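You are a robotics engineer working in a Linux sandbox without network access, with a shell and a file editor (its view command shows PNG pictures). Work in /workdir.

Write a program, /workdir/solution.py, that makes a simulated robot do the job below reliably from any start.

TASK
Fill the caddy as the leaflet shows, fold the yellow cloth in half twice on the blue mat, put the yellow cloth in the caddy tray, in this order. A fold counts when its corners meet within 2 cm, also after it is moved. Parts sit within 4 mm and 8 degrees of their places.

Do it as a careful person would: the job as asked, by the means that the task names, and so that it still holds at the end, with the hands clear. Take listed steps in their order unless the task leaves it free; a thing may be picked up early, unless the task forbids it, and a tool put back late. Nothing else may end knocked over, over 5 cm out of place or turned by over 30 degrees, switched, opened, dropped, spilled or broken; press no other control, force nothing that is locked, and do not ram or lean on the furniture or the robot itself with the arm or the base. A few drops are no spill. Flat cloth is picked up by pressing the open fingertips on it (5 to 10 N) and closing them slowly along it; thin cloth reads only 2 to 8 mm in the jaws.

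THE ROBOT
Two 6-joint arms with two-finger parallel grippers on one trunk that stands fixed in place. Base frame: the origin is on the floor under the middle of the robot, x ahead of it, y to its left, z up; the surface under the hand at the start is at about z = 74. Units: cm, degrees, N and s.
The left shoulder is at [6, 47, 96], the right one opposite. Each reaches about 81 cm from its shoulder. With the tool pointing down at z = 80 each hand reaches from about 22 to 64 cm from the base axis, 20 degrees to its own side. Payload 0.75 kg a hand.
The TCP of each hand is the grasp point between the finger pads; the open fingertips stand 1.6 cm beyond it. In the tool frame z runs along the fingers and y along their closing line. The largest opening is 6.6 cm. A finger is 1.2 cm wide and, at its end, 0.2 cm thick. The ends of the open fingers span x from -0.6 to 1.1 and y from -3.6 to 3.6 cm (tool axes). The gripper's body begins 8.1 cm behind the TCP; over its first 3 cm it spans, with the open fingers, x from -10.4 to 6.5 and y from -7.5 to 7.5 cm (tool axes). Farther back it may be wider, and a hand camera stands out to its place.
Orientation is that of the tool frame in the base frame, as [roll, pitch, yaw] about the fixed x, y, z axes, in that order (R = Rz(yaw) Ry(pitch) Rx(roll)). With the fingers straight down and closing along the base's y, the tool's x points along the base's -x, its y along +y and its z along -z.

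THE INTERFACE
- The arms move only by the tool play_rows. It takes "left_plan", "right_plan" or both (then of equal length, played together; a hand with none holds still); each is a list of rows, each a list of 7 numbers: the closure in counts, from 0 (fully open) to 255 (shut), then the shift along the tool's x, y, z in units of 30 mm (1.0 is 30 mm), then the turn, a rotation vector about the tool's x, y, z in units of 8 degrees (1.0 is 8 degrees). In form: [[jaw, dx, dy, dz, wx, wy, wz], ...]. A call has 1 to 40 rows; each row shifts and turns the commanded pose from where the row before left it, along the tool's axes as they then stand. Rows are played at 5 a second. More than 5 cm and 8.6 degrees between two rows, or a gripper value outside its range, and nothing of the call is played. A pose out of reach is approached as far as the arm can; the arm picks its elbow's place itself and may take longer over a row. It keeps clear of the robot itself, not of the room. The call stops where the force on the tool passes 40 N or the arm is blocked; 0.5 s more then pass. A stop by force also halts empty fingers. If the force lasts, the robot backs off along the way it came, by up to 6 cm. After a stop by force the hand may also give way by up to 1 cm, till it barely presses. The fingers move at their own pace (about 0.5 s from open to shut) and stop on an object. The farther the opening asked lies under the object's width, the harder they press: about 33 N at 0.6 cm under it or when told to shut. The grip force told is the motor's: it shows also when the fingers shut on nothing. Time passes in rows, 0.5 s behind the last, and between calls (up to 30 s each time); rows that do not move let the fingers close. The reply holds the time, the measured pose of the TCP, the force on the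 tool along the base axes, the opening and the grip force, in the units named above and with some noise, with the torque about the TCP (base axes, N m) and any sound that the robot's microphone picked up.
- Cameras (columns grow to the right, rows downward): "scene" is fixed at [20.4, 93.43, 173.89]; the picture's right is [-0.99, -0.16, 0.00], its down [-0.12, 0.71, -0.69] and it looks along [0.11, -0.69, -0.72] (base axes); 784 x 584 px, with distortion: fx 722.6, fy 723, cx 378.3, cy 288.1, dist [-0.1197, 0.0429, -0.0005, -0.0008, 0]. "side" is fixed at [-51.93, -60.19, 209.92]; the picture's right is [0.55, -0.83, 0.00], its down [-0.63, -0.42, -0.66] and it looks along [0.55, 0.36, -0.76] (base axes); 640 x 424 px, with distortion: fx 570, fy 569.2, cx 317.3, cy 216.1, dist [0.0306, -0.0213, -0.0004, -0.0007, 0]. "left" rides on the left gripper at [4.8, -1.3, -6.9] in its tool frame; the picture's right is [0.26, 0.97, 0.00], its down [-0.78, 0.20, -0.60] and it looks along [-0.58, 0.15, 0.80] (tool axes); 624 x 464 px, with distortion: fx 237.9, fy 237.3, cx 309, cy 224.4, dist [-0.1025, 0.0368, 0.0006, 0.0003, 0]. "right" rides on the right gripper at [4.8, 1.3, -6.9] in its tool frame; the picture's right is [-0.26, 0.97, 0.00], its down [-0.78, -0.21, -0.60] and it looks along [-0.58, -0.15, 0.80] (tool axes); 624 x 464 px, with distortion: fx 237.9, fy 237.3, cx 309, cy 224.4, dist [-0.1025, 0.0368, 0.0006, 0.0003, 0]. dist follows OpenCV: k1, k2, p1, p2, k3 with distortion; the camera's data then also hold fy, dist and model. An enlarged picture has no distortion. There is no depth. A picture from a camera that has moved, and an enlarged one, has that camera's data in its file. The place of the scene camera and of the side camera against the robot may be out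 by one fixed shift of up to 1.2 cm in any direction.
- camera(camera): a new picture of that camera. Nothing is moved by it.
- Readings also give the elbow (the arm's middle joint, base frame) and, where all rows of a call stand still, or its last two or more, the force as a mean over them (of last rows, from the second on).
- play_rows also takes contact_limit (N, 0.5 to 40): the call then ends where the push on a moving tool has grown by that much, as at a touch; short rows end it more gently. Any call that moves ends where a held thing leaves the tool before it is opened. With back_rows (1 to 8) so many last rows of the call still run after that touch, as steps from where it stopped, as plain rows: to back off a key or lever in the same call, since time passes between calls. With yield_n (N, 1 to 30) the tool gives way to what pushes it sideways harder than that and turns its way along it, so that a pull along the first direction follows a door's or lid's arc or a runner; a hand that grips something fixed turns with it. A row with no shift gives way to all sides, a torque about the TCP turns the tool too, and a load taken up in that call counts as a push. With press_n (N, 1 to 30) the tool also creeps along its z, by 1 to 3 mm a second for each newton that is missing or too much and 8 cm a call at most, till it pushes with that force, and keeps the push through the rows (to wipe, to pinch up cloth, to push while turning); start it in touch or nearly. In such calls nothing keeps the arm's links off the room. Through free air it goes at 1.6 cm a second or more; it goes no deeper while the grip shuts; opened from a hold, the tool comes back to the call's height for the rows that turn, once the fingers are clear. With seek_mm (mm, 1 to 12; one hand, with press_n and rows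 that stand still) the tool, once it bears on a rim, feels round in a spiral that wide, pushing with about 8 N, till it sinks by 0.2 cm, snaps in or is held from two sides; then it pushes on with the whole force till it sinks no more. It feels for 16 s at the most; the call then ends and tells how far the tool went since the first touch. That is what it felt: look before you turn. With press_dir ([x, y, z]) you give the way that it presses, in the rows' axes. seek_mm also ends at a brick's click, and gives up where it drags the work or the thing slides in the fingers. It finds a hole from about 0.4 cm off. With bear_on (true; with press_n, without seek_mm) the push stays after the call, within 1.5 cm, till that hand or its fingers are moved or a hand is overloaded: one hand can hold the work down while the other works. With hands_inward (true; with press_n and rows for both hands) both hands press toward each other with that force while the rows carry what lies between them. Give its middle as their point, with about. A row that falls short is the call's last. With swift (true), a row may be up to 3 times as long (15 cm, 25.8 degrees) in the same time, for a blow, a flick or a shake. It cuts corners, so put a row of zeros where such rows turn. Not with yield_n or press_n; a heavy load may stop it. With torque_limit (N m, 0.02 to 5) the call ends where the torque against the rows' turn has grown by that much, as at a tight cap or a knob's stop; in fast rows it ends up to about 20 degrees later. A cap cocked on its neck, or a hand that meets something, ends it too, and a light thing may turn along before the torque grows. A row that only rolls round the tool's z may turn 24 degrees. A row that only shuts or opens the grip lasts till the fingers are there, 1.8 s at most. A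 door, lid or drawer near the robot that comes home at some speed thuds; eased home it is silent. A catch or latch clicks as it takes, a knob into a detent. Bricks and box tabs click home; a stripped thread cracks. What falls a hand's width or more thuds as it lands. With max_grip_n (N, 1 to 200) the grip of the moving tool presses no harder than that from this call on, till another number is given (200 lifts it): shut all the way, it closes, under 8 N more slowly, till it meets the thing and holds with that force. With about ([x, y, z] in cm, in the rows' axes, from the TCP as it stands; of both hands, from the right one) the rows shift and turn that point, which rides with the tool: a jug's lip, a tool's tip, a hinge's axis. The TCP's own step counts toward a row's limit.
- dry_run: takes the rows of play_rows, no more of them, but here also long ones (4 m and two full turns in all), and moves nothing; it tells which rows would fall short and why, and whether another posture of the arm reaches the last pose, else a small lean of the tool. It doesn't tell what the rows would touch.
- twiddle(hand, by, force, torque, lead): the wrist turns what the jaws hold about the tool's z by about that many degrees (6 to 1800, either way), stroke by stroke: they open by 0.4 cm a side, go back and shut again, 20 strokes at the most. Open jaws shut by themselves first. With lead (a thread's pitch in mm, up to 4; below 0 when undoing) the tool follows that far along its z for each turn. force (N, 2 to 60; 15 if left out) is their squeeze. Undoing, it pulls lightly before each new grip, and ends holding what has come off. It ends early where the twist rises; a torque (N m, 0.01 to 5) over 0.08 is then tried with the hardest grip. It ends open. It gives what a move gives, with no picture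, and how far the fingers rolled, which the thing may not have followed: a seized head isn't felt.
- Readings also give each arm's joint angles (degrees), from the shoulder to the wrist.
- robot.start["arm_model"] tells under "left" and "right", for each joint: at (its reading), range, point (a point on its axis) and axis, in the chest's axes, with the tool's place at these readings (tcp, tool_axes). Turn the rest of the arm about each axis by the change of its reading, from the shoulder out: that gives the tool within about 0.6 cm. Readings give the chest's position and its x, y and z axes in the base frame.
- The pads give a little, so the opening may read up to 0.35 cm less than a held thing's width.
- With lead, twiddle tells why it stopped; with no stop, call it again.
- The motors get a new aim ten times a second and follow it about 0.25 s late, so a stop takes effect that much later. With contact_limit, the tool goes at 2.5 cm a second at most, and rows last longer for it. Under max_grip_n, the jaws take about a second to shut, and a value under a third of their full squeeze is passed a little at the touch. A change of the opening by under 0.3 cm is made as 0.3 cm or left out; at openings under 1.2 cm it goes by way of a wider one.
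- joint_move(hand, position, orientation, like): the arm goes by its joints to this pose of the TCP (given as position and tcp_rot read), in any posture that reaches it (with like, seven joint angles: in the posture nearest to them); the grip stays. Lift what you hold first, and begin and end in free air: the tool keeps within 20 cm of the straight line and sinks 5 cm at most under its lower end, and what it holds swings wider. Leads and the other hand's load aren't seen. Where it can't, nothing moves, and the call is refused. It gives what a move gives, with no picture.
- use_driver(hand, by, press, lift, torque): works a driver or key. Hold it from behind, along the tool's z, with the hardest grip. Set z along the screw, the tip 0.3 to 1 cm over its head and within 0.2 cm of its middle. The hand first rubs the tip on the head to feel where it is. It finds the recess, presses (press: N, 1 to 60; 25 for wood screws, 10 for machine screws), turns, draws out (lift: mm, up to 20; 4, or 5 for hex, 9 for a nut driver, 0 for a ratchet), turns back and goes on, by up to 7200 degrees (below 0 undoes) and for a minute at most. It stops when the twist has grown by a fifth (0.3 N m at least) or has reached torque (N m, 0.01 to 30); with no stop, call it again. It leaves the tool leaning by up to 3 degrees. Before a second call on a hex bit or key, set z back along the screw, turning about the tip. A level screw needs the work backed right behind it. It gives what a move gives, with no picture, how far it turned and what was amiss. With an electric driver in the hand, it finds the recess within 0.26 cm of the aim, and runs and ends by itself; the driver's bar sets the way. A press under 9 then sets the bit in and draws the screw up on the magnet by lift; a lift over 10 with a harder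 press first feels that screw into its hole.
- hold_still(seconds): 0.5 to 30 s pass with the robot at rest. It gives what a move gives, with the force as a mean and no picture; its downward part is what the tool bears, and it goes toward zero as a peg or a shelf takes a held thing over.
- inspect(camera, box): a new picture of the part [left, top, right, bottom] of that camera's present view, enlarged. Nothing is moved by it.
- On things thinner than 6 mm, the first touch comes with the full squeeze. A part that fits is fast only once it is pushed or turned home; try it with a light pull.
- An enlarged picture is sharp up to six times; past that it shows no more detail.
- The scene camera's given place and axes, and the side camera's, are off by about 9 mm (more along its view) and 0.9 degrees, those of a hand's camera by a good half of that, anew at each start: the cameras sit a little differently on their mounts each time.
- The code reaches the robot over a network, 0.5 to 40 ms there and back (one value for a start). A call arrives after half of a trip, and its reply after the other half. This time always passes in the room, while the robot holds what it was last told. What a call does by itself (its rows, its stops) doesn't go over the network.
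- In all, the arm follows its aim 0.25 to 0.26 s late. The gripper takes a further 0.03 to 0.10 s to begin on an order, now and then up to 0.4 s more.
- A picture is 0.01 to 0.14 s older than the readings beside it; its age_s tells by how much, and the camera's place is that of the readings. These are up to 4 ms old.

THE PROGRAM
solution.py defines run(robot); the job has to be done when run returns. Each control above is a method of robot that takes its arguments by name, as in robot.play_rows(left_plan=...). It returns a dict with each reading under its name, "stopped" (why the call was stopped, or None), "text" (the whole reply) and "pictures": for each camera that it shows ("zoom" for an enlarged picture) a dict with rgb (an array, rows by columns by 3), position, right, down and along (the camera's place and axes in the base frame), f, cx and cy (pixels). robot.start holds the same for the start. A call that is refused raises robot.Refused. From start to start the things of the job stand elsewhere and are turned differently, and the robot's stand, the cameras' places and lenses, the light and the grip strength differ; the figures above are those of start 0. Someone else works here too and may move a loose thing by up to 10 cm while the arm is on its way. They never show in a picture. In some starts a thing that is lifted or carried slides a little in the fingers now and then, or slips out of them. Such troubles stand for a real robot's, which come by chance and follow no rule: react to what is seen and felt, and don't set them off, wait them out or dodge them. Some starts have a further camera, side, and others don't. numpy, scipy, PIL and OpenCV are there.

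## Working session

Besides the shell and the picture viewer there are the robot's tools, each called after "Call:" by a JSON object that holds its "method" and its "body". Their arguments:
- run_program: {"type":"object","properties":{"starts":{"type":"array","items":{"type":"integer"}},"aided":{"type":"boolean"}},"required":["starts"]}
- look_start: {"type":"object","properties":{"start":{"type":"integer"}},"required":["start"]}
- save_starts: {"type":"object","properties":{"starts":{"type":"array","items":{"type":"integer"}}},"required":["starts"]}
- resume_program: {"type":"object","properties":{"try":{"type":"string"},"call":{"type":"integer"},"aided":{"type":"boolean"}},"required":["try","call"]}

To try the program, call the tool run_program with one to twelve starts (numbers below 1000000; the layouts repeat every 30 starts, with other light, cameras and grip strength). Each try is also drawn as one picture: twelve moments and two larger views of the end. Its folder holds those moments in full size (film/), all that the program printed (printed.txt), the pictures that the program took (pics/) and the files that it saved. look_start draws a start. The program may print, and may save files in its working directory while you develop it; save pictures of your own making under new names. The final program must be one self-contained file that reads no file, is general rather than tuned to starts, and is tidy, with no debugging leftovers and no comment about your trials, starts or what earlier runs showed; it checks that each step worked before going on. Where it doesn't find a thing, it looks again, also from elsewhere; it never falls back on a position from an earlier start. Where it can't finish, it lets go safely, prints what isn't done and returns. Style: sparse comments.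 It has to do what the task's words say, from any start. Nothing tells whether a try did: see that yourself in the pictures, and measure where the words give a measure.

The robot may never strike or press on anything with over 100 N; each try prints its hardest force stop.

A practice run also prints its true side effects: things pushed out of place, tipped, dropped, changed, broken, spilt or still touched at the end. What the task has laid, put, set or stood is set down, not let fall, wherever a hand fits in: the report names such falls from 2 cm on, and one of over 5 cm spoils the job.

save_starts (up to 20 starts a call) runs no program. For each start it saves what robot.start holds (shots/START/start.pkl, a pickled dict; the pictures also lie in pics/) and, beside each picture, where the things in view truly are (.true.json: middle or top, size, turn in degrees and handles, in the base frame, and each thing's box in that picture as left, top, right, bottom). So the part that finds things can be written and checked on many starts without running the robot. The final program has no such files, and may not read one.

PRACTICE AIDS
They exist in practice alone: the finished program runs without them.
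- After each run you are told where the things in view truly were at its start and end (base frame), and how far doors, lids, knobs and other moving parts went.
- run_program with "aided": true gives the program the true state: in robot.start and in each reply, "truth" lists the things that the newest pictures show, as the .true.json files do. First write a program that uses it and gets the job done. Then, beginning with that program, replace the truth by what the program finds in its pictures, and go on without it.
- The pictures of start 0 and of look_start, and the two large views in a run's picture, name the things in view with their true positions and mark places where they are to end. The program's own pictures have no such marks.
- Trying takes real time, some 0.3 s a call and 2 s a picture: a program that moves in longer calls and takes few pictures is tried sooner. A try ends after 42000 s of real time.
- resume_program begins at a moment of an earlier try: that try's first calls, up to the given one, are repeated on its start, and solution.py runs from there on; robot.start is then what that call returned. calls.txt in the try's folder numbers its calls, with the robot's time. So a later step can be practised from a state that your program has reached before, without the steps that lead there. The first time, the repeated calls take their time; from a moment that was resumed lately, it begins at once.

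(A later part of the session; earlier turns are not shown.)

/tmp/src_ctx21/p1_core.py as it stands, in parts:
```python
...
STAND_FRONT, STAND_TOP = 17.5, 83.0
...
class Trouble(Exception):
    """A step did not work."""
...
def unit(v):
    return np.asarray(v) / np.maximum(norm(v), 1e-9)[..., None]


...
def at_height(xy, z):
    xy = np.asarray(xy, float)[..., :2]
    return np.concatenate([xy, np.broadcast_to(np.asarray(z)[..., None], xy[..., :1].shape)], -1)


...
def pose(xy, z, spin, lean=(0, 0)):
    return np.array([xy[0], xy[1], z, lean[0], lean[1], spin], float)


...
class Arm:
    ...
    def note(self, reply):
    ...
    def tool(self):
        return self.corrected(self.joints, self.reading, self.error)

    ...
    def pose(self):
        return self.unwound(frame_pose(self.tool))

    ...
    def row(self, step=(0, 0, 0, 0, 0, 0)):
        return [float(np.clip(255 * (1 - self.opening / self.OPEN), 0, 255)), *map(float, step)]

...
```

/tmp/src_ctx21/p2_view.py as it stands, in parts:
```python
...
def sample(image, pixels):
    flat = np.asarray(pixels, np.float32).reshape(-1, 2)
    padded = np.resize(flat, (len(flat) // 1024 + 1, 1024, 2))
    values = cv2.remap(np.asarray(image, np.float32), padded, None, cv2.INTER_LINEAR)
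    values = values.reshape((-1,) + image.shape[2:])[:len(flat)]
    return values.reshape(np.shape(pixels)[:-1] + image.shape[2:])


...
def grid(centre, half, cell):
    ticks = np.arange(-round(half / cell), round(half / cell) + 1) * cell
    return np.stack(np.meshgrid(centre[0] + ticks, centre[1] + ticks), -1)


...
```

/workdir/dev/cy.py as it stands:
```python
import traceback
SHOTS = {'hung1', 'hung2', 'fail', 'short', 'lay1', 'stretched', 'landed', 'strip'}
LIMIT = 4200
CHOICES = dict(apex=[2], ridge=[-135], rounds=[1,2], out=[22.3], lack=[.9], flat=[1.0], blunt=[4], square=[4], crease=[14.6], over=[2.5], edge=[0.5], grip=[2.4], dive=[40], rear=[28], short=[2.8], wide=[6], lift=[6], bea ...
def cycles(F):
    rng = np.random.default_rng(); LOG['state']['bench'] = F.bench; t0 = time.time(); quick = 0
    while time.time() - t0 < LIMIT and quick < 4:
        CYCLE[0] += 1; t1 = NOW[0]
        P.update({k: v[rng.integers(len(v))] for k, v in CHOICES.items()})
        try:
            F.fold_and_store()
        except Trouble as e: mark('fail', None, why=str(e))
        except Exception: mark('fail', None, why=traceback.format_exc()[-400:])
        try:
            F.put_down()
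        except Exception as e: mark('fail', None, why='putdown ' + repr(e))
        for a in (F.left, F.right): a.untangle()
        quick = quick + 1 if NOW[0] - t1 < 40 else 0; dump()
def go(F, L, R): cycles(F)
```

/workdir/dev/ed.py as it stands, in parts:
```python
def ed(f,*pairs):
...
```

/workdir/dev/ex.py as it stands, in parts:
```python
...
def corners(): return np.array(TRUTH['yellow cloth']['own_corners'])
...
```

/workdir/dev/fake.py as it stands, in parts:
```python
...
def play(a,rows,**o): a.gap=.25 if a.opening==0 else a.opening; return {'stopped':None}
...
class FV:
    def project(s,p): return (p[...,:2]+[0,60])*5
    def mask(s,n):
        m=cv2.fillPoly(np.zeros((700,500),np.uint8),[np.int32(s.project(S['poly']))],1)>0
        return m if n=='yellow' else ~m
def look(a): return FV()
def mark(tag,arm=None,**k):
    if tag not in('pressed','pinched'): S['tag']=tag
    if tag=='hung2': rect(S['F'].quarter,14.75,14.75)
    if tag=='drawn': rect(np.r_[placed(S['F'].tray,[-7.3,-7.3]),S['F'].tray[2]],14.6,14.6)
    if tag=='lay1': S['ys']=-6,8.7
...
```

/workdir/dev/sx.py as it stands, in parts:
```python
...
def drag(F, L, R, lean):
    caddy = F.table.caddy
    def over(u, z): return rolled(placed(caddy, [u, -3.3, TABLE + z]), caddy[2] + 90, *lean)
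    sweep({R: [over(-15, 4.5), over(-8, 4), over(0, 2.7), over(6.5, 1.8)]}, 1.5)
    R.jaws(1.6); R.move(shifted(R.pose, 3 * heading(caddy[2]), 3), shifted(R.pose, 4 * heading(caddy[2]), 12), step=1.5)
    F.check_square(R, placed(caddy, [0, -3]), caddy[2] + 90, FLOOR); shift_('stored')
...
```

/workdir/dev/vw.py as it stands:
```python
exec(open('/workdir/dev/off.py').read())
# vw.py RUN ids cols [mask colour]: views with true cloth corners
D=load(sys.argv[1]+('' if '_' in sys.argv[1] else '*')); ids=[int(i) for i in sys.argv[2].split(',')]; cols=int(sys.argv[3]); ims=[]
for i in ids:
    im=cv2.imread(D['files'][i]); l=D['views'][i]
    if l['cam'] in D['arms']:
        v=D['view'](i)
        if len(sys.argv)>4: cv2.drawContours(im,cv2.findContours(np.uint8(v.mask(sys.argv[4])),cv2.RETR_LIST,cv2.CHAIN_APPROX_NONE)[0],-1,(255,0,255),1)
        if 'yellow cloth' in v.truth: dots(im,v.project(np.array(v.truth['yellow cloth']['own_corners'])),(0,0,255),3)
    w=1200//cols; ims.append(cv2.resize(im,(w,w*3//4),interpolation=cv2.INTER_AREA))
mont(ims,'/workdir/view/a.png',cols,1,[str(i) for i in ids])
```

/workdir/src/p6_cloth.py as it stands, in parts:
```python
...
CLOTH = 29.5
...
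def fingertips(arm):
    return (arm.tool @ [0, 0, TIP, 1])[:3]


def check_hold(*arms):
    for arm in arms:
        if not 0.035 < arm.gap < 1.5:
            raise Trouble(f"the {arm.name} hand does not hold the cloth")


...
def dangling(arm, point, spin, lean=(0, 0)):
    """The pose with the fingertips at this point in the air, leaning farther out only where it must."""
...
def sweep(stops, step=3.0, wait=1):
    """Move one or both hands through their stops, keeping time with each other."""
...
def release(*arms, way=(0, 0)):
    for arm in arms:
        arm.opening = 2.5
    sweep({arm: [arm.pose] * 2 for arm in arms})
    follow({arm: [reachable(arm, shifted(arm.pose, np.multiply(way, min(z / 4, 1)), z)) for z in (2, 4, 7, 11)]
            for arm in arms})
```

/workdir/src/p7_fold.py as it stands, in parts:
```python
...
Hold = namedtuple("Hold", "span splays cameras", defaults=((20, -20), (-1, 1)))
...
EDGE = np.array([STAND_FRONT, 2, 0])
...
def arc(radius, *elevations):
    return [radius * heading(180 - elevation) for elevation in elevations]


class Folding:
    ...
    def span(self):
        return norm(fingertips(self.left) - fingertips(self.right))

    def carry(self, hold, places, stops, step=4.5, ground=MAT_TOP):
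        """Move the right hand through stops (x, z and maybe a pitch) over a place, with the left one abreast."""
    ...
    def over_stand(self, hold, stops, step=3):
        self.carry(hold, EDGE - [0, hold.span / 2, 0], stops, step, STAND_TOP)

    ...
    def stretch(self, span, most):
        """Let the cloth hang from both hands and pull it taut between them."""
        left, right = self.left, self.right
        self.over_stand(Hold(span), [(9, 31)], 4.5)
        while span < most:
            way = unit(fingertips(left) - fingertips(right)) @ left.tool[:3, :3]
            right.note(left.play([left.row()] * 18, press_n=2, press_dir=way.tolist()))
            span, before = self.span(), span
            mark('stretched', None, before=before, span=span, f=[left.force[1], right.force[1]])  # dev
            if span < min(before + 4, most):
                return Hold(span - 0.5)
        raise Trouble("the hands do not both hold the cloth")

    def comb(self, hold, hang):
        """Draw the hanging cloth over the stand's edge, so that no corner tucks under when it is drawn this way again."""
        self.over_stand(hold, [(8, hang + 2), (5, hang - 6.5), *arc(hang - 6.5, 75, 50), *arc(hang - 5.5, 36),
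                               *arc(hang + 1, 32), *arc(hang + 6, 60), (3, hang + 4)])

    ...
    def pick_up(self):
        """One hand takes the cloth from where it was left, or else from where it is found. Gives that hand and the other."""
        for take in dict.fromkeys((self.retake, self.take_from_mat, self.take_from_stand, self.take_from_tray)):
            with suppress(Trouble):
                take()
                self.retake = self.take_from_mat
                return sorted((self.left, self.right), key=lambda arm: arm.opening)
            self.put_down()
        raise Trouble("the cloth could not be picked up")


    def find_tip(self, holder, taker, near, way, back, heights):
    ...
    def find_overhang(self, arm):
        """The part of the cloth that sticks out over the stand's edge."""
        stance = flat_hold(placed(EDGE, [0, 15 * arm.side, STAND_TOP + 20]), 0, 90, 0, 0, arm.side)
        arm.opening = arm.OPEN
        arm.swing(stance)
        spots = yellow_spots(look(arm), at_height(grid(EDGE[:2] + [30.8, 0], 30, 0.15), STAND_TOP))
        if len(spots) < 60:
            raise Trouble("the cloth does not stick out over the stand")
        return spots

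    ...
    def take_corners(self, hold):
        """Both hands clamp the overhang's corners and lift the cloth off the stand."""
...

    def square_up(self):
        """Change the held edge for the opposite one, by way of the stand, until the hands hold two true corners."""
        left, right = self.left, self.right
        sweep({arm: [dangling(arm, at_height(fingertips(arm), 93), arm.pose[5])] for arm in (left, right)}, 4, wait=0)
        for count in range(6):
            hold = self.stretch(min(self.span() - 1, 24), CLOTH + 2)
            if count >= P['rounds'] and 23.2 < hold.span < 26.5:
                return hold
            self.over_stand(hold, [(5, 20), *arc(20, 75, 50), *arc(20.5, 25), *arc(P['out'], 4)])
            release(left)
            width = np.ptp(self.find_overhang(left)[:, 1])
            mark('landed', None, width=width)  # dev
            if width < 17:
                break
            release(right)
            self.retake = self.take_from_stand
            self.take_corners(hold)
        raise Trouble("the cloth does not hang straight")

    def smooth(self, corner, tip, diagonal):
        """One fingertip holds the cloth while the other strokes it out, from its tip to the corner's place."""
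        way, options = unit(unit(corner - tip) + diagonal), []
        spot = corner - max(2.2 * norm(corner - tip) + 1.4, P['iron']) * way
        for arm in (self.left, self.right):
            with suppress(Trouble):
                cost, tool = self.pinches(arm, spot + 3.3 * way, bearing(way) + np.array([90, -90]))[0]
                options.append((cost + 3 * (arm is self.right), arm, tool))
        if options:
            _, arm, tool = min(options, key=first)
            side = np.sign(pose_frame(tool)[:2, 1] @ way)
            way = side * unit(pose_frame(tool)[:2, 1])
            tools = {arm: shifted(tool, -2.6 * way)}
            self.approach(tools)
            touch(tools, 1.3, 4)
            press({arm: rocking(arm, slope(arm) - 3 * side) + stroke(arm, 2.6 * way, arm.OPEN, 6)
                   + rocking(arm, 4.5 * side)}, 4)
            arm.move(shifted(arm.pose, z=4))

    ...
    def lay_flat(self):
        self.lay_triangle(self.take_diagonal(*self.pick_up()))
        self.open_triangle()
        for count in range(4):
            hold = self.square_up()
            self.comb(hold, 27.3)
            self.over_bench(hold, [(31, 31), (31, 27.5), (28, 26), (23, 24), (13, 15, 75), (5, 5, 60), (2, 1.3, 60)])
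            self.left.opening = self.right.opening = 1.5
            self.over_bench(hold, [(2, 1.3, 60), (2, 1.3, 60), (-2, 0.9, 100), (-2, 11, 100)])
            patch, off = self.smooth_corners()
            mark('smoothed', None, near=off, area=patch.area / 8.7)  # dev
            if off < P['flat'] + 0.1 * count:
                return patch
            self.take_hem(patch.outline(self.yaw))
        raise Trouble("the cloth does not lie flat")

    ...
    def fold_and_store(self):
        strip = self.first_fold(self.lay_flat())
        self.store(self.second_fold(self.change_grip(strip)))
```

```bash
cd /workdir && tail -n 95 src/p3_survey.py; cat dev/ed.py dev/fake.py dev/xa.py
```

```text
        self.marks.append(mat_marks(view, self.mat, 35))
        self.fit()
        if self.caddy is None:
            self.caddy = find_caddy(view)
        if self.caddy is not None:
            self.marks.append(rim_marks(view, self.caddy, 14))
            self.fit()

    def refine(self):
        self.marks = [mat_marks(view, self.mat, 4) for view in self.views]
        if self.caddy is not None:
            self.marks += [find(view, self.caddy, 5) for view in self.views for find in (rim_marks, wall_marks)]
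        return self.fit()

    def fit(self):
        groups = []
        for number, arm in enumerate(self.arms):
            for thing in ("mat", "caddy"):
                marks = [m for m in self.marks if m.view.arm is arm and m.thing == thing and len(m.points)]
                if marks:
                    groups.append((number, thing, np.array([m.view.joints for m in marks]),
                                   np.array([m.view.reading for m in marks]),
                                   np.repeat(range(len(marks)), [len(m.points) for m in marks]),
                                   *(np.concatenate(part) for part in list(zip(*marks))[2:])))
        if not groups:
            return np.inf

        def misfit(x):
            places, errors = {"mat": x[:3], "caddy": x[3:6]}, x[6:].reshape(2, -1)
            return np.concatenate([
                mark_misfit(placed(places[thing], points),
                            self.arms[number].camera(joints, readings, errors[number])[index], rays, normals)
                for number, thing, joints, readings, index, points, rays, normals in groups])

        places = np.r_[self.mat, np.zeros(3) if self.caddy is None else self.caddy]
        errors = np.concatenate([arm.error for arm in self.arms])
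        x, _ = robust_fit(misfit, np.r_[places, errors], np.r_[places, 0 * errors],
                          np.r_[[10] * 6, Arm.ERROR_SPREAD, Arm.ERROR_SPREAD], 0.4)
        self.mat, self.caddy = x[:3], None if self.caddy is None else x[3:6]
        for arm, error in zip(self.arms, x[6:].reshape(2, -1)):
            arm.error = error
        return np.median(np.abs(misfit(x)))


CLEAR = TABLE + 19


def within_reach(arm, tool):
    """The pose, drawn toward the shoulder or pushed from it as far as the arm needs."""
    options = (shifted(tool, way * size * arm.outward(tool)) for size in range(60) for way in (-1, 1))
    return next((option for option in options if arm.reaches(option, 57)), tool)


def travel(arm, tool):
    """Go there over the top of everything on the table."""
    arm.untangle()
    if arm.move(raised(arm.pose, CLEAR), raised(tool, CLEAR), tool, wait=1):
        raise Trouble(f"the {arm.name} arm was stopped on its way")


def park(arm):
    rest = pose((30, 48 * arm.side), 106, 0)
    if norm(arm.pose[:3] - rest[:3]) > 4:
        travel(arm, rest)


def survey_table(robot, left, right):
    survey = Survey((left, right))
    views = [View(arm, robot.start["pictures"][arm.name]) for arm in (left, right)]
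    park(right)
    for y in (22, 42, 2):
        left.move(pose((36, y), 112, 0), wait=1)
        views.append(look(left))
        balance_colours(views[2:])
        survey.mat = find_rectangle(views, "blue", MAT_SIZE, range(-180, 0, 3))
        if survey.mat is not None:
            break
    else:
        raise Trouble("the blue mat was not found")
    survey.add(views[-1])

    def near_mat(*spots):
        return list(placed(np.r_[survey.mat[:2], wrap(survey.mat[2], 90)], spots))

    def wells():
        return [] if survey.caddy is None else [placed(survey.caddy, [0, WELL_ROW])]

    survey.tour(left, lambda: near_mat((0, -12), (-12, 12), (-12, -14), (10, -18), (10, 12)))
    park(left)
    survey.tour(right, lambda: near_mat((0, -26), (-14, -24)) + wells())
    survey.refine()
    if survey.refine() > 1 or survey.caddy is None:
        raise Trouble("the mat and the caddy could not be measured")
    return survey

def ed(f,*pairs):
    f='/workdir/'+f; s=open(f).read()
    for a,b in zip(pairs[::2],pairs[1::2]):
        if isinstance(a,tuple):
            i=s.index(a[0]); j=s.index(a[1],i) if a[1] else len(s); s=s[:i]+b+s[j:]
        else:
            assert s.count(a)==1,(s.count(a),a); s=s.replace(a,b)
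    open(f,'w').write(s)
# kinematic dry run of the folding on all layouts
exec(open('/workdir/dev/rc.py').read().split("if __name__")[0])
TRUTH={}
V=len(sys.argv)==2
S=dict(poly=None,tag='',log={},F=None,place=[])
def put(a,t): a.joints=a.joints_for(t); a.reading=a.chain(a.joints)
def worst(k,v):
    d=S['log'].setdefault(S['tag'],{}); d[k]=min(d.get(k,99),v)
def follow(paths,wait=0,**o):
    F=S['F']; ends=[norm(np.subtract(*[backed(paths[a][-1] if k and a in paths else a.pose,-TIP)[:3] for a in (F.left,F.right)])) for k in (0,1)]
    for i in range(len(next(iter(paths.values())))):
        for a,p in paths.items():
            t=p[i]; j=a.joints_for(t); n=a.name[0].upper()
            worst(n+'far',60.7-a.stretch(t)); worst(n+'near',a.stretch(t)-20); worst(n+'lim',min(173-abs(j[3]),173-abs(j[5]),124-j[4])); worst(n+'up',69-j[1]); V and j[1]>70 and print(S['tag'],n,t.round(),j[1].round()); worst(n+'jump',60-np.abs(j-a.joints).max())
            worst(n+'room',F.table.room(a,t,hand_points(a.opening))+1.05); put(a,t)
        if F.left.opening==0==F.right.opening: worst('span',max(ends)+.5-norm(fingertips(F.left)-fingertips(F.right)))
        if norm(F.left.pose[:3]-F.right.pose[:3])<35 and (i%2==0): worst('hands',KDTree(hand_cloud(F.left,F.left.pose)).query(hand_cloud(F.right,F.right.pose)[120:])[0].min()-1)
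def play(a,rows,**o): a.gap=.25 if a.opening==0 else a.opening; return {'stopped':None}
Arm.play=play
def press(plans,force):
    for a in plans: play(a,[])
class FV:
    def project(s,p): return (p[...,:2]+[0,60])*5
    def mask(s,n):
        m=cv2.fillPoly(np.zeros((700,500),np.uint8),[np.int32(s.project(S['poly']))],1)>0
        return m if n=='yellow' else ~m
def look(a): return FV()
def mark(tag,arm=None,**k):
    if tag not in('pressed','pinched'): S['tag']=tag
    if tag=='hung2': rect(S['F'].quarter,14.75,14.75)
    if tag=='drawn': rect(np.r_[placed(S['F'].tray,[-7.3,-7.3]),S['F'].tray[2]],14.6,14.6)
    if tag=='lay1': S['ys']=-6,8.7
def rect(p,x,y): S['poly']=placed(p,[(0,0),(x,0),(x,y),(0,y)])
rb=reachable
def reachable(a,t):
    u=rb(a,t); worst(a.name[0].upper()+'dev',62-norm(u[3:5]-t[3:5])); worst(a.name[0].upper()+'short',.5-norm(backed(u,-TIP)[:2]-backed(t,-TIP)[:2])); return u
cl=Folding.clear
def clear(s,a,t,*k):
    u=cl(s,a,t,*k); worst(a.name[0].upper()+'high',2.1-u[2]+t[2]); return u
Folding.clear=clear
sl=Folding.slide
def slide(s,a,q,g):
    S['tag']='slide'; sl(s,a,q,g); rect(np.r_[placed(g,[-7.37,-7.37]),g[2]],14.75,14.75); S['place'].append('>%d,%d,%d(%d,%d)'%(*g,*local(s.table.caddy,g)))
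Folding.slide=slide
def shift_caddy(s,w): s.move_caddy(s.caddy+[*w,0]); S['place'].append('shift%.1f'%norm(w))
Table.shift_caddy=shift_caddy
def desc(F,p,s): return '%d,%d,%d/%.0f'%(*p,outside(F.table.mat,MAT_SIZE,placed(p,CORNERS*s/CLOTH)).max())
def yellow_spots(v,s): return at_height(np.array([(19.5,y) for y in np.linspace(*S['ys'],99)]),81)
def stretch(s,span,most): s.over_stand(Hold(span),[(9,31)]); return Hold(24.4 if most<33 else 36)
Folding.stretch=stretch
exec([l for l in open('/workdir/dev/cy.py') if l.startswith('CHOICES')][0]); P.update({k:v[0] for k,v in CHOICES.items()}); import os; exec('P.update(%s)'%os.environ.get('PV','')); P.update(even=9,blunt=99,square=99)
if __name__=='__main__':
  for n in map(int,sys.argv[1:]) if len(sys.argv)>1 else range(30):
    S.update(log={},place=[],tag='flip',err=np.zeros(3)); F,L,R=layout(n); S['F']=F; why=''
    try:
        rect(F.bench,CLOTH,CLOTH); S['place']+=[desc(F,F.bench,CLOTH),desc(F,F.quarter,CREASE)]; S['ys']=-12.7,16.7
        p=F.find_cloth(F.at(11,14)[:2]); S['log']={}; F.take_hem(p.outline(F.yaw)); F.lay_triangle=F.take_diagonal=F.open_triangle=F.pick_up=lambda *a:()
        F.fold_and_store()
    except Trouble as e: why='!%s %s'%(S['tag'],e) if S['tag']!='stored' else ''
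    print(n,*S['place'],*['%s:%s%.1f'%(t,k,v) for t,d in S['log'].items() for k,v in d.items() if v<0],why,flush=True)
def go(F, L, R):
    P.update({k:v[0] for k,v in CHOICES.items()}); P.update(V)
    F.fold_and_store()
```

```bash
cd /workdir && cp -r src /tmp/src_ctx22 && cat > /tmp/e.py <<'EOF'
import sys; sys.path.insert(0,'/workdir/dev')
from ed import ed
ed('src/p7_fold.py',
('        while span < most:','        raise Trouble("the hands do not both hold the cloth")'),
'''        while (span := self.span()) < most:
            way = unit(fingertips(left) - fingertips(right)) @ left.tool[:3, :3]
            right.note(left.play([left.row()] * 12, press_n=6, press_dir=way.tolist()))
            if self.span() < span + 1.3:
                mark('stretched', None, before=span, span=self.span())  # dev
                return Hold(self.span() - 1.2)
''',
('    def square_up(self):','    def smooth(self, corner'),
'''    def measure_hang(self, hold):
        """How long the cloth is below each hand, by how far it trails on the stand."""
        self.over_stand(hold, [(5, 30), (5, 20), *arc(20, 75, 55), (-18, 20)], 4)
        hangs = []
        for arm in (self.right, self.left):
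            view, tips = look(arm), fingertips(arm)
            spots = at_height(grid(tips[:2] + [8.5, 0], 8.5, 0.2), STAND_TOP + 0.2)
            yellow = ndimage.binary_opening(sample(view.mask("yellow"), view.project(spots)) > 0.5)
            hangs.append(spots[yellow, 0].max(initial=tips[0]) - tips[0] + tips[2] - STAND_TOP - 4.6)
        mark('tail', None, hangs=np.array(hangs), span=hold.span)  # dev
        self.over_stand(hold, [(-18, 26), (-14, 32), (5, 32)], 4.5)
        return np.array(hangs)

    def square_up(self):
        """Change the held edge for the opposite one, by way of the stand, until the hands hold two true corners."""
        left, right, hold = self.left, self.right, Hold(min(self.span() - 3, 22))
        sweep({arm: [dangling(arm, at_height(fingertips(arm), 93), arm.pose[5])] for arm in (left, right)}, 4, wait=0)
        for count in range(7):
            hold = self.stretch(hold.span - 1, CLOTH + 4)
            hangs = self.measure_hang(hold)
            if count >= P['rounds'] and 23 < hold.span < 26.5 and np.abs(hangs - 26.8).max() < 1.8:
                return hold, hangs.mean()
            yaw = np.degrees(np.arctan((hangs[1] - hangs[0]) / hold.span))
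            stops = np.array([(5, 20), *arc(20, 75), *arc(hangs[0] - 6.5, 50), *arc(hangs[0] - 6, 25), *arc(hangs[0] - P['out'], 4)])
            self.carry(hold, [EDGE + [x, -hold.span / 2, -yaw * x / 22] for x, _ in stops], stops * [0, 1], 3, STAND_TOP)
            check_hold(left, right)
            release(left)
            width = np.ptp(self.find_overhang(left)[:, 1])
            mark('landed', None, width=width)  # dev
            if width < 17:
                break
            release(right)
            self.retake = self.take_from_stand
            hold = self.take_corners(hold)
        raise Trouble("the cloth does not hang straight")

''',
'''            hold = self.square_up()
            self.comb(hold, 27.3)''','''            hold, hang = self.square_up()
            self.comb(hold, hang + 0.5)''',
'''        raise Trouble("the cloth could not be picked up")

''','''        raise Trouble("the cloth could not be picked up")
''')
ed('dev/cy.py','out=[22.3]','out=[4.2]',"'landed', 'strip'}","'landed', 'strip', 'tail'}")
EOF
python3 /tmp/e.py; cat > dev/xs.py <<'EOF'
def go(F, L, R):
    P.update({k:v[0] for k,v in CHOICES.items()}); P.update(V)
    F.lay_triangle=F.take_diagonal=F.open_triangle=F.pick_up=lambda *a:()
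    F.fold_and_store()
EOF
dev/v.sh dev/xs.py "rounds=1"; cat dev/ms.py
```

```text
import sys,re
exec(open('/workdir/dev/off.py').read())
np.set_printoptions(precision=1)
def tips(m,a): return (m[a]['tool']@[0,0,1.6,1])[:3]
def fmt(v): return re.sub(r'\s+',' ',str(np.round(v,1).tolist() if not isinstance(v,(str,type(None))) else v)).replace(', ',',')
STD=('tag','cycle','call','t','view','P','arm','c','open','top','fresh','left','right')
if __name__=='__main__':
  for run in sorted(glob.glob('/workdir/runs/'+sys.argv[1]+('' if '_' in sys.argv[1] else '*'))):
    for m in pickle.load(open(run+'/log.pkl','rb'))['marks']:
        if re.fullmatch(sys.argv[2].replace(',','|'),m['tag']) and (len(sys.argv)<4 or str(m['cycle']) in sys.argv[3].split(',') or '%s.%d'%(run.split('start')[-1],m['cycle']) in sys.argv[3].split(',')):
            print('%s.%d'%(run.split('start')[-1],m['cycle']),m['tag'],'v%d'%m['view'],*[k+'='+fmt(v) for k,v in m.items() if k not in STD],'c',fmt(m['c']),'L',fmt(tips(m,'left')),'R',fmt(tips(m,'right')))
```

Call:
{"method": "resume_program", "body": {"try": "127_start55", "call": 515, "aided": true}}

```text
start 55: the program ran to its end; ended at 976 s after 86 calls; force stops 0; side effects: screen cloth is still touched; picture: runs/129_start55/film.png
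truly, at the start (base frame, cm): air duster middle [30.6, -3.7, 79.9], turned -101.0 degrees; putty pot middle [28.4, -20.5, 76.8], turned 137.0 degrees; screen spray middle [32.1, -10.4, 79.3], turned 51.0 degrees; swab tube middle [29.6, 2.0, 78.0], turned 95.0 degrees; keyboard brush middle [26.2, -9.1, 77.8], turned -59.0 degrees; yellow cloth middle [55.0, 25.1, 76.1], its own corners [[43.8, 27.1, 75.4], [48.0, 23.1, 74.3], [58.9, 15.5, 74.3], [61.8, 37.7, 74.4]], 30% lying open; blue mat top [50.3, 23.5, 74.2], turned -98.0 degrees; caddy tray top [47.4, -11.4, 74.4], turned -98.0 degrees; caddy middle [50.3, -11.8, 75.5], turned -98.0 degrees
truly, at the end (base frame, cm): air duster middle [61.0, -6.7, 80.3], turned -157.0 degrees; putty pot middle [60.1, -11.9, 77.2], turned 99.0 degrees; screen spray middle [59.3, -16.6, 79.7], turned 106.0 degrees; swab tube middle [58.4, -20.9, 78.4], turned 101.0 degrees; keyboard brush middle [57.7, -24.6, 78.2], turned -49.0 degrees; yellow cloth middle [9.0, 2.8, 83.0], its own corners [[18.0, 17.5, 77.6], [19.8, -9.6, 82.6], [1.8, -12.3, 83.6], [4.0, 13.7, 83.5]], 67% lying open; blue mat top [50.3, 23.5, 74.2], turned -98.0 degrees; caddy tray top [46.3, -12.6, 74.4], turned -101.0 degrees; caddy middle [49.3, -13.2, 75.5], turned -101.0 degrees
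the left hand does not get hold of a corner
t 975.6 320
```

```bash
cd /workdir && python3 dev/ms.py 129 stretched,tail,landed,end,up,smoothed,hung1,lay1,strip,hung2,laid,square,stored,short | cut -c1-260
```

```text
55.0 stretched v0 before=25.3 span=25.7 c [[25.7,18.1,88.1],[24.7,-10.1,92.0],[25.9,-10.1,114.1],[27.1,15.9,109.3]] L [26.7,17.5,113.2] R [25.9,-8.1,114.4]
55.0 tail v3 hangs=[20.3,23.0] span=24.5 c [[7.8,15.8,83.4],[2.1,-12.8,83.4],[-0.2,-12.4,102.9],[0.8,12.7,98.9]] L [-0.1,14.8,102.5] R [-0.2,-10.2,103.0]
55.0 landed v5 width=22.8 c [[17.7,17.6,77.6],[17.5,-11.6,79.0],[1.5,-12.3,85.7],[4.0,13.7,83.5]] L [17.0,16.7,102.9] R [1.4,-10.1,85.8]
55.0 end v7 y=-10.1 out=0.9 droop=5.5 c [[17.6,17.7,77.7],[17.5,-11.5,78.7],[1.7,-12.3,83.5],[4.0,13.7,83.5]] L [17.0,16.7,102.9] R [24.1,-7.2,84.2]
55.0 end v10 y=-12.3 out=1.4 droop=5.2 c [[17.8,17.6,77.6],[18.2,-11.6,78.6],[1.8,-12.3,83.5],[4.0,13.7,83.5]] L [17.0,16.7,102.9] R [24.1,-9.1,84.1]
55.0 end v13 y=-12.2 out=1.1 droop=5.5 c [[17.8,17.6,77.6],[17.9,-11.5,78.9],[1.8,-12.3,83.5],[4.0,13.7,83.5]] L [17.0,16.7,102.9] R [24.0,-9.2,84.1]
55.0 end v16 y=12.7 out=1.1 droop=5.8 c [[18.0,17.5,77.6],[19.8,-9.6,82.6],[1.8,-12.3,83.6],[4.0,13.7,83.5]] L [23.9,9.6,84.2] R [19.8,-9.9,83.6]
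55.0 end v19 y=12.7 out=0.9 droop=6.0 c [[18.0,17.5,77.6],[19.8,-9.6,82.6],[1.8,-12.3,83.6],[4.0,13.7,83.5]] L [23.9,9.6,84.0] R [19.8,-9.9,83.6]
55.0 end v22 y=11.6 out=0.9 droop=6.0 c [[18.0,17.5,77.6],[19.8,-9.6,82.6],[1.8,-12.3,83.6],[4.0,13.7,83.5]] L [23.7,8.7,84.2] R [19.8,-9.9,83.6]
```

```bash
cd /workdir && python3 dev/vw.py 129_start55 0,1,2,3,4,5,6,7,16 3
```

```text
(no output)
```

View /workdir/view/a.png

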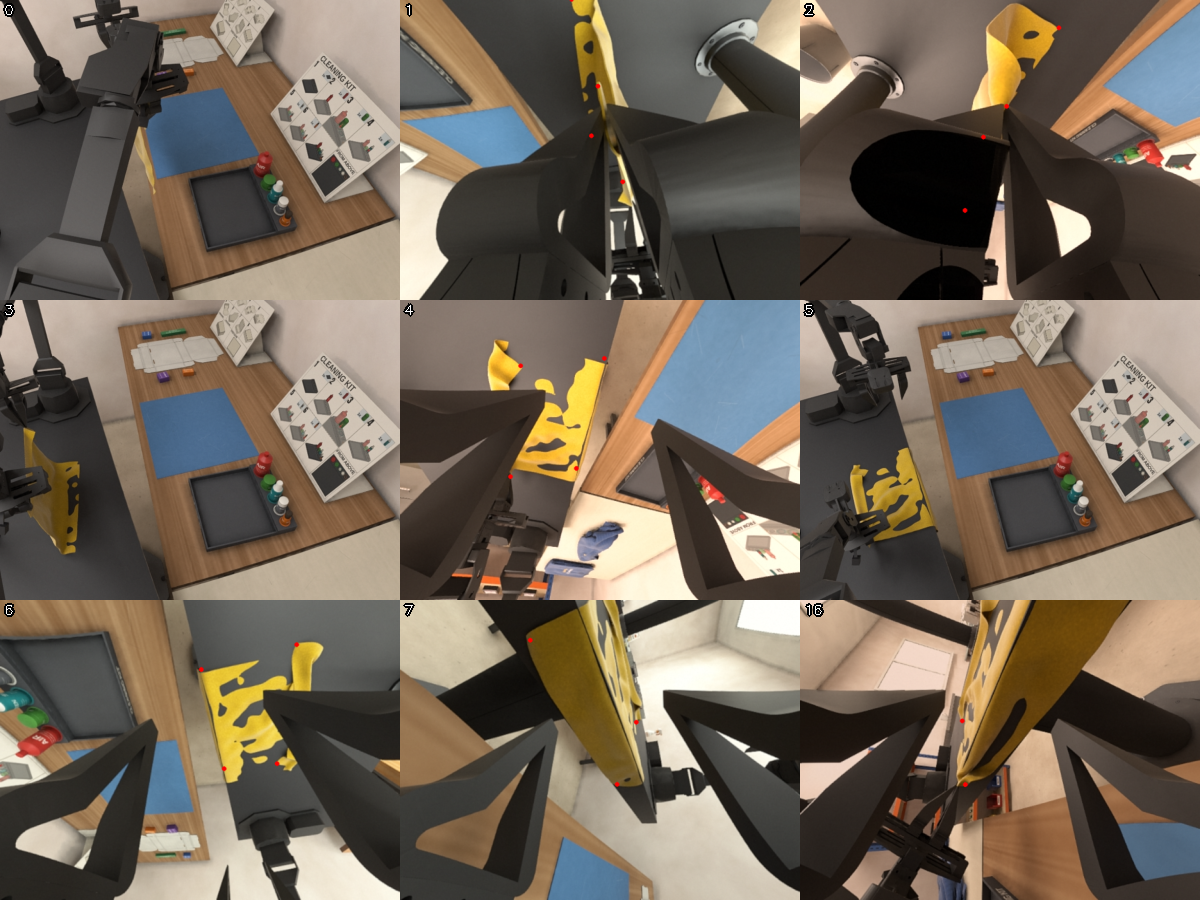

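```bash
cd /workdir && cat > /tmp/e.py <<'EOF'
import sys; sys.path.insert(0,'/workdir/dev')
from ed import ed
ed('src/p7_fold.py',
('    def measure_hang(self, hold):','    def square_up'),
'''    def measure_hang(self, hold):
        """How long the cloth is below each hand, by how far it trails on the stand."""
        def trail(arm):
            view, tips = look(arm), fingertips(arm)
            spots = at_height(grid(tips[:2] + [8.5, 3 * arm.side], 8.5, 0.2), STAND_TOP + 0.2)
            yellow = ndimage.binary_opening(sample(view.mask("yellow"), view.project(spots)) > 0.5)
            return spots[yellow, 0].max(initial=tips[0]) - tips[0] + tips[2] - STAND_TOP - 1.5

        self.over_stand(hold, [(5, 30), (5, 20), *arc(20, 75, 55)], 4)
        for x, z in (-17, 19), (-21, 14):
            self.over_stand(hold, [(x, z)])
            hangs = np.array([trail(self.right), trail(self.left)])
            mark('tail', None, hangs=hangs, span=hold.span)  # dev
            if hangs.min() > z + 5:
                break
        self.over_stand(hold, [(x, 26), (-14, 32), (5, 32)], 4.5)
        return hangs

''',
'EDGE[:2] + [30.8, 0]','EDGE[:2] + [30.3, 0]')
ed('dev/cy.py','out=[4.2]','out=[3.7]')
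EOF
python3 /tmp/e.py; dev/v.sh dev/xs.py "rounds=1"
```

```text
(no output)
```

Call:
{"method": "resume_program", "body": {"try": "127_start55", "call": 515, "aided": true}}

```text
start 55: the program ran to its end; ended at 863 s after 17 calls; force stops 0; side effects: screen cloth is still touched; picture: runs/130_start55/film.png
truly, at the start (base frame, cm): air duster middle [30.6, -3.7, 79.9], turned -101.0 degrees; putty pot middle [28.4, -20.5, 76.8], turned 137.0 degrees; screen spray middle [32.1, -10.4, 79.3], turned 51.0 degrees; swab tube middle [29.6, 2.0, 78.0], turned 95.0 degrees; keyboard brush middle [26.2, -9.1, 77.8], turned -59.0 degrees; yellow cloth middle [55.0, 25.1, 76.1], its own corners [[43.8, 27.1, 75.4], [48.0, 23.1, 74.3], [58.9, 15.5, 74.3], [61.8, 37.7, 74.4]], 30% lying open; blue mat top [50.3, 23.5, 74.2], turned -98.0 degrees; caddy tray top [47.4, -11.4, 74.4], turned -98.0 degrees; caddy middle [50.3, -11.8, 75.5], turned -98.0 degrees
truly, at the end (base frame, cm): air duster middle [61.0, -6.7, 80.3], turned -157.0 degrees; putty pot middle [60.1, -11.9, 77.2], turned 99.0 degrees; screen spray middle [59.3, -16.6, 79.7], turned 106.0 degrees; swab tube middle [58.4, -20.9, 78.4], turned 101.0 degrees; keyboard brush middle [57.7, -24.6, 78.2], turned -49.0 degrees; yellow cloth middle [3.4, 2.6, 83.8], its own corners [[17.1, 17.5, 83.4], [16.2, -12.0, 83.4], [-4.4, -12.8, 86.2], [-1.9, 13.4, 83.5]], 79% lying open; blue mat top [50.3, 23.5, 74.2], turned -98.0 degrees; caddy tray top [46.3, -12.6, 74.4], turned -101.0 degrees
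the cloth does not stick out over the stand
t 862.8 66
```

```bash
cd /workdir && python3 dev/ms.py 130 tail,landed,end,smoothed,hung1,lay1,strip,hung2,laid,square,stored,short | cut -c1-260
```

```text
55.0 tail v3 hangs=[26.3,27.9] span=24.5 c [[11.0,15.6,83.4],[7.1,-13.3,83.4],[0.3,-12.5,102.2],[1.7,12.0,97.9]] L [0.4,14.1,101.5] R [0.3,-10.4,102.3]
```

```bash
cd /workdir && cat > /tmp/e.py <<'EOF'
import sys; sys.path.insert(0,'/workdir/dev')
from ed import ed
ed('src/p7_fold.py',
('    def measure_hang(self, hold):','    def square_up'),
'''    def drag(self, hold, right, left):
        """Draw the hanging cloth onto the stand until the hands are so far behind its edge."""
        yaw = np.degrees(np.arctan((left - right) / hold.span))
        stops = np.array([(5, 31), (5, 17), *arc(17, 75, 50, 25), *arc(right, 4)])
        self.carry(hold, [EDGE + [x, -hold.span / 2, -yaw * x / right] for x, _ in stops], stops * [0, 1], 3.5, STAND_TOP)
        check_hold(self.left, self.right)

    def measure_hang(self, hold):
        """How long the cloth is below the right and the left hand, by how far it trails on the stand."""
        self.drag(hold, 28, 28)
        behind = {arm: fingertips(arm) for arm in (self.right, self.left)}
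        self.over_stand(hold, [(-22, 7), (-15, 14)])
        hangs = []
        for arm, tips in behind.items():
            view, spots = look(arm), at_height(grid(tips[:2] + [23, 3 * arm.side], 8, 0.2), STAND_TOP + 0.2)
            yellow = ndimage.binary_opening(sample(view.mask("yellow"), view.project(spots)) > 0.5)
            hangs.append(np.max(spots[yellow, 0] - tips[0], initial=17))
        mark('tail', None, hangs=hangs, span=hold.span, behind=[t[0] for t in behind.values()])  # dev
        self.over_stand(hold, [(-13, 32)], 4.5)
        return np.array(hangs)

''',
('            yaw = np.degrees(np.arctan((hangs[1]','            release(left)'),
'''            self.drag(hold, *hangs - P['out'])
''','np.abs(hangs - 26.8).max() < 1.8','np.abs(hangs - 25.8).max() < 2','hang + 0.5)','hang + 1.5)')
ed('dev/cy.py','out=[3.7]','out=[2.8]')
EOF
python3 /tmp/e.py; dev/v.sh dev/xs.py "rounds=1"
```

```text
(no output)
```

Call:
{"method": "resume_program", "body": {"try": "127_start55", "call": 515, "aided": true}}

```text
start 55: the program ran to its end; ended at 1132 s after 170 calls; force stops 0; side effects: screen cloth is still touched; picture: runs/131_start55/film.png
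truly, at the start (base frame, cm): air duster middle [30.6, -3.7, 79.9], turned -101.0 degrees; putty pot middle [28.4, -20.5, 76.8], turned 137.0 degrees; screen spray middle [32.1, -10.4, 79.3], turned 51.0 degrees; swab tube middle [29.6, 2.0, 78.0], turned 95.0 degrees; keyboard brush middle [26.2, -9.1, 77.8], turned -59.0 degrees; yellow cloth middle [55.0, 25.1, 76.1], its own corners [[43.8, 27.1, 75.4], [48.0, 23.1, 74.3], [58.9, 15.5, 74.3], [61.8, 37.7, 74.4]], 30% lying open; blue mat top [50.3, 23.5, 74.2], turned -98.0 degrees; caddy tray top [47.4, -11.4, 74.4], turned -98.0 degrees; caddy middle [50.3, -11.8, 75.5], turned -98.0 degrees
truly, at the end (base frame, cm): air duster middle [61.0, -6.7, 80.3], turned -157.0 degrees; putty pot middle [60.1, -11.9, 77.2], turned 99.0 degrees; screen spray middle [59.3, -16.6, 79.7], turned 106.0 degrees; swab tube middle [58.4, -20.9, 78.4], turned 101.0 degrees; keyboard brush middle [57.7, -24.6, 78.2], turned -49.0 degrees; yellow cloth middle [5.7, 1.9, 83.6], its own corners [[-8.5, 15.9, 83.8], [-7.0, -12.0, 84.1], [17.8, -11.1, 80.9], [17.9, 16.1, 80.9]], 84% lying open; blue mat top [50.3, 23.5, 74.2], turned -98.0 degrees; caddy tray top [46.3, -12.6, 74.4], turned -101.0 degrees; caddy middle [49.3, -13.2, 75.5], turned -101.0 degrees
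truly, parts that move: white spares box right front ear turns from 90 (shut) to 0 (open) degrees: -0 at the start, -0 to -0 on the way, -0 at the end; white spares box right side turns from 90 (shut) to 0 (open) degrees: 0 at the start, 0 to 0 on the way, 0 at the end; white spares box right back ear turns from 90 (shut) to 0 (open) degrees: 0 at the start, 0 to 0 on the way, 0 at the end; white spares box wall top turns from 90 (shut) to 0 (open) degrees: -0 at the start, -0 to -0 on the way, -0 at the end; white spares box inner wall turns from 90 (shut) to 0 (open) degrees: 0 at the start, 0 to 0 on the way, 0 at the end; white spares box right lid wing turns from 90 (shut) to 0 (open) degrees: 0 at the start, 0 to 0 on the way, 0 at the end; white spares box front wall turns from 90 (shut) to 0 (open) degrees: -0 at the start, -0 to -0 on the way, -0 at the end
the left hand does not get hold of a corner
t 1131.6 564
```

```bash
cd /workdir && python3 dev/ms.py 131 tail,landed,end,smoothed,hung1,lay1,strip,hung2,laid,square,stored,short | cut -c1-260
```

```text
55.0 tail v3 hangs=[22.2,24.2] span=24.5 behind=[-9.7,-9.6] c [[14.0,16.6,83.4],[11.1,-12.7,83.4],[2.6,-12.4,97.2],[4.3,12.6,93.4]] L [2.6,14.5,96.8] R [2.6,-10.2,97.3]
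55.0 landed v5 width=30.6 c [[18.9,18.1,81.2],[18.4,-11.2,82.0],[-1.5,-12.1,86.3],[1.4,13.8,83.5]] L [17.2,17.0,102.8] R [-1.7,-9.9,86.3]
55.0 end v7 y=-11.5 out=1.8 droop=2.2 c [[18.8,18.1,81.1],[18.4,-11.2,81.5],[0.1,-11.9,84.0],[1.3,13.8,83.5]] L [17.2,17.0,102.8] R [24.0,-8.4,84.4]
55.0 end v10 y=17.8 out=1.6 droop=2.5 c [[18.9,18.0,81.1],[18.9,-9.7,85.8],[0.1,-11.9,84.0],[1.3,13.8,83.5]] L [24.0,14.9,84.1] R [17.6,-8.8,84.8]
55.0 tail v16 hangs=[27.4,27.0] span=26.4 behind=[-9.8,-9.8] c [[2.5,16.6,98.9],[2.5,-12.5,99.3],[17.1,-12.6,83.4],[16.2,16.8,83.7]] L [2.7,15.3,97.2] R [2.5,-11.6,97.3]
55.0 smoothed v28 near=3.1 area=92.4 c [[37.4,38.7,74.4],[29.1,10.6,75.1],[51.2,3.7,74.3],[62.6,30.7,74.3]] L [37.9,20.1,109.6] R [31.9,-28.1,95.7]
55.0 tail v34 hangs=[25.6,25.6] span=23.6 behind=[-9.6,-9.1] c [[0.7,16.6,96.1],[0.2,-10.6,95.6],[15.1,-13.2,83.4],[15.9,16.3,83.4]] L [2.5,14.2,97.2] R [2.2,-9.8,97.1]
55.0 landed v36 width=30.6 c [[-7.3,16.1,83.7],[-6.2,-10.6,84.8],[19.0,-12.9,81.6],[18.4,16.6,81.3]] L [17.5,16.7,102.6] R [-4.7,-9.5,86.8]
55.0 end v38 y=-6.8 out=0.8 droop=2.7 c [[-8.2,16.0,84.0],[-7.0,-12.0,84.1],[18.6,-12.9,81.2],[18.4,16.6,81.3]] L [17.5,16.7,102.6] R [23.9,-3.6,84.1]
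55.0 end v41 y=15.8 out=0.9 droop=1.9 c [[-8.5,15.9,83.8],[-7.0,-12.0,84.1],[17.8,-11.1,80.9],[17.8,16.1,80.8]] L [24.2,12.8,84.2] R [17.5,-4.1,84.9]
55.0 end v44 y=15.8 out=1.0 droop=1.8 c [[-8.5,15.9,83.8],[-7.0,-12.0,84.1],[17.8,-11.1,80.9],[17.9,16.1,80.9]] L [24.0,12.8,84.5] R [17.5,-4.1,84.9]
55.0 end v47 y=15.8 out=1.0 droop=1.8 c [[-8.5,15.9,83.8],[-7.0,-12.0,84.1],[17.8,-11.1,80.9],[17.9,16.1,80.9]] L [23.9,12.7,84.2] R [17.5,-4.1,84.9]
```

```bash
cd /workdir && python3 dev/ms.py 131 seen,shut | cut -c1-200; grep -E "STOP|TEXT" runs/131_start55/log.txt | cut -c1-200 | tail -5; python3 dev/vw.py 131_start55 14,15,17,28,35,37,38,41,42 3
```

```text
55.0 shut v8 gap=1.9 c [[18.9,18.0,81.1],[18.9,-9.7,85.8],[0.1,-11.9,84.0],[1.3,13.8,83.5]] L [17.2,17.0,102.8] R [17.6,-8.8,84.8]
55.0 shut v11 gap=1.9 c [[19.0,16.1,85.8],[19.0,-9.7,85.8],[0.1,-11.9,84.0],[1.3,13.8,83.5]] L [17.9,15.1,85.0] R [17.6,-8.8,84.8]
55.0 seen v20 lacks=[0.3,2.1,1.7,0.2] off=[0.1,2.1] place=[28.7,9.7,-16.7] area=94.1 c [[36.8,38.4,74.4],[28.9,10.3,75.1],[52.2,3.3,74.3],[62.2,31.0,74.3]] L [39.5,19.0,109.6] R [32.2,-28.4,95.8]
55.0 seen v24 lacks=[0.4,3.2,1.7,0.1] off=[0.1,2.7] place=[28.8,9.7,-16.7] area=92.5 c [[36.8,38.5,74.4],[29.1,10.3,75.1],[51.1,3.8,74.3],[62.2,30.9,74.3]] L [39.1,19.1,109.9] R [31.9,-28.1,95.7]
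55.0 seen v28 lacks=[0.4,3.1,1.9,0.0] off=[0.1,2.6] place=[28.9,10.0,-17.8] area=92.4 c [[37.4,38.7,74.4],[29.1,10.6,75.1],[51.2,3.7,74.3],[62.6,30.7,74.3]] L [37.9,20.1,109.6] R [31.9,-28.1,95.7]
55.0 shut v39 gap=8.0 c [[-8.5,15.9,83.8],[-7.0,-12.0,84.1],[17.8,-11.1,80.9],[17.7,16.1,80.8]] L [17.5,16.7,102.6] R [17.5,-4.1,84.9]
55.0 shut v42 gap=0.0 c [[-8.5,15.9,83.8],[-7.0,-12.0,84.1],[17.8,-11.1,80.9],[17.9,16.1,80.9]] L [17.7,13.4,85.1] R [17.5,-4.1,84.9]
55.0 shut v45 gap=0.0 c [[-8.5,15.9,83.8],[-7.0,-12.0,84.1],[17.8,-11.1,80.9],[17.9,16.1,80.9]] L [17.7,13.2,85.4] R [17.5,-4.1,84.9]
55.0 shut v48 gap=0.0 c [[-8.5,15.9,83.8],[-7.0,-12.0,84.1],[17.8,-11.1,80.9],[17.9,16.1,80.9]] L [17.7,13.3,85.7] R [17.5,-4.1,84.9]
```

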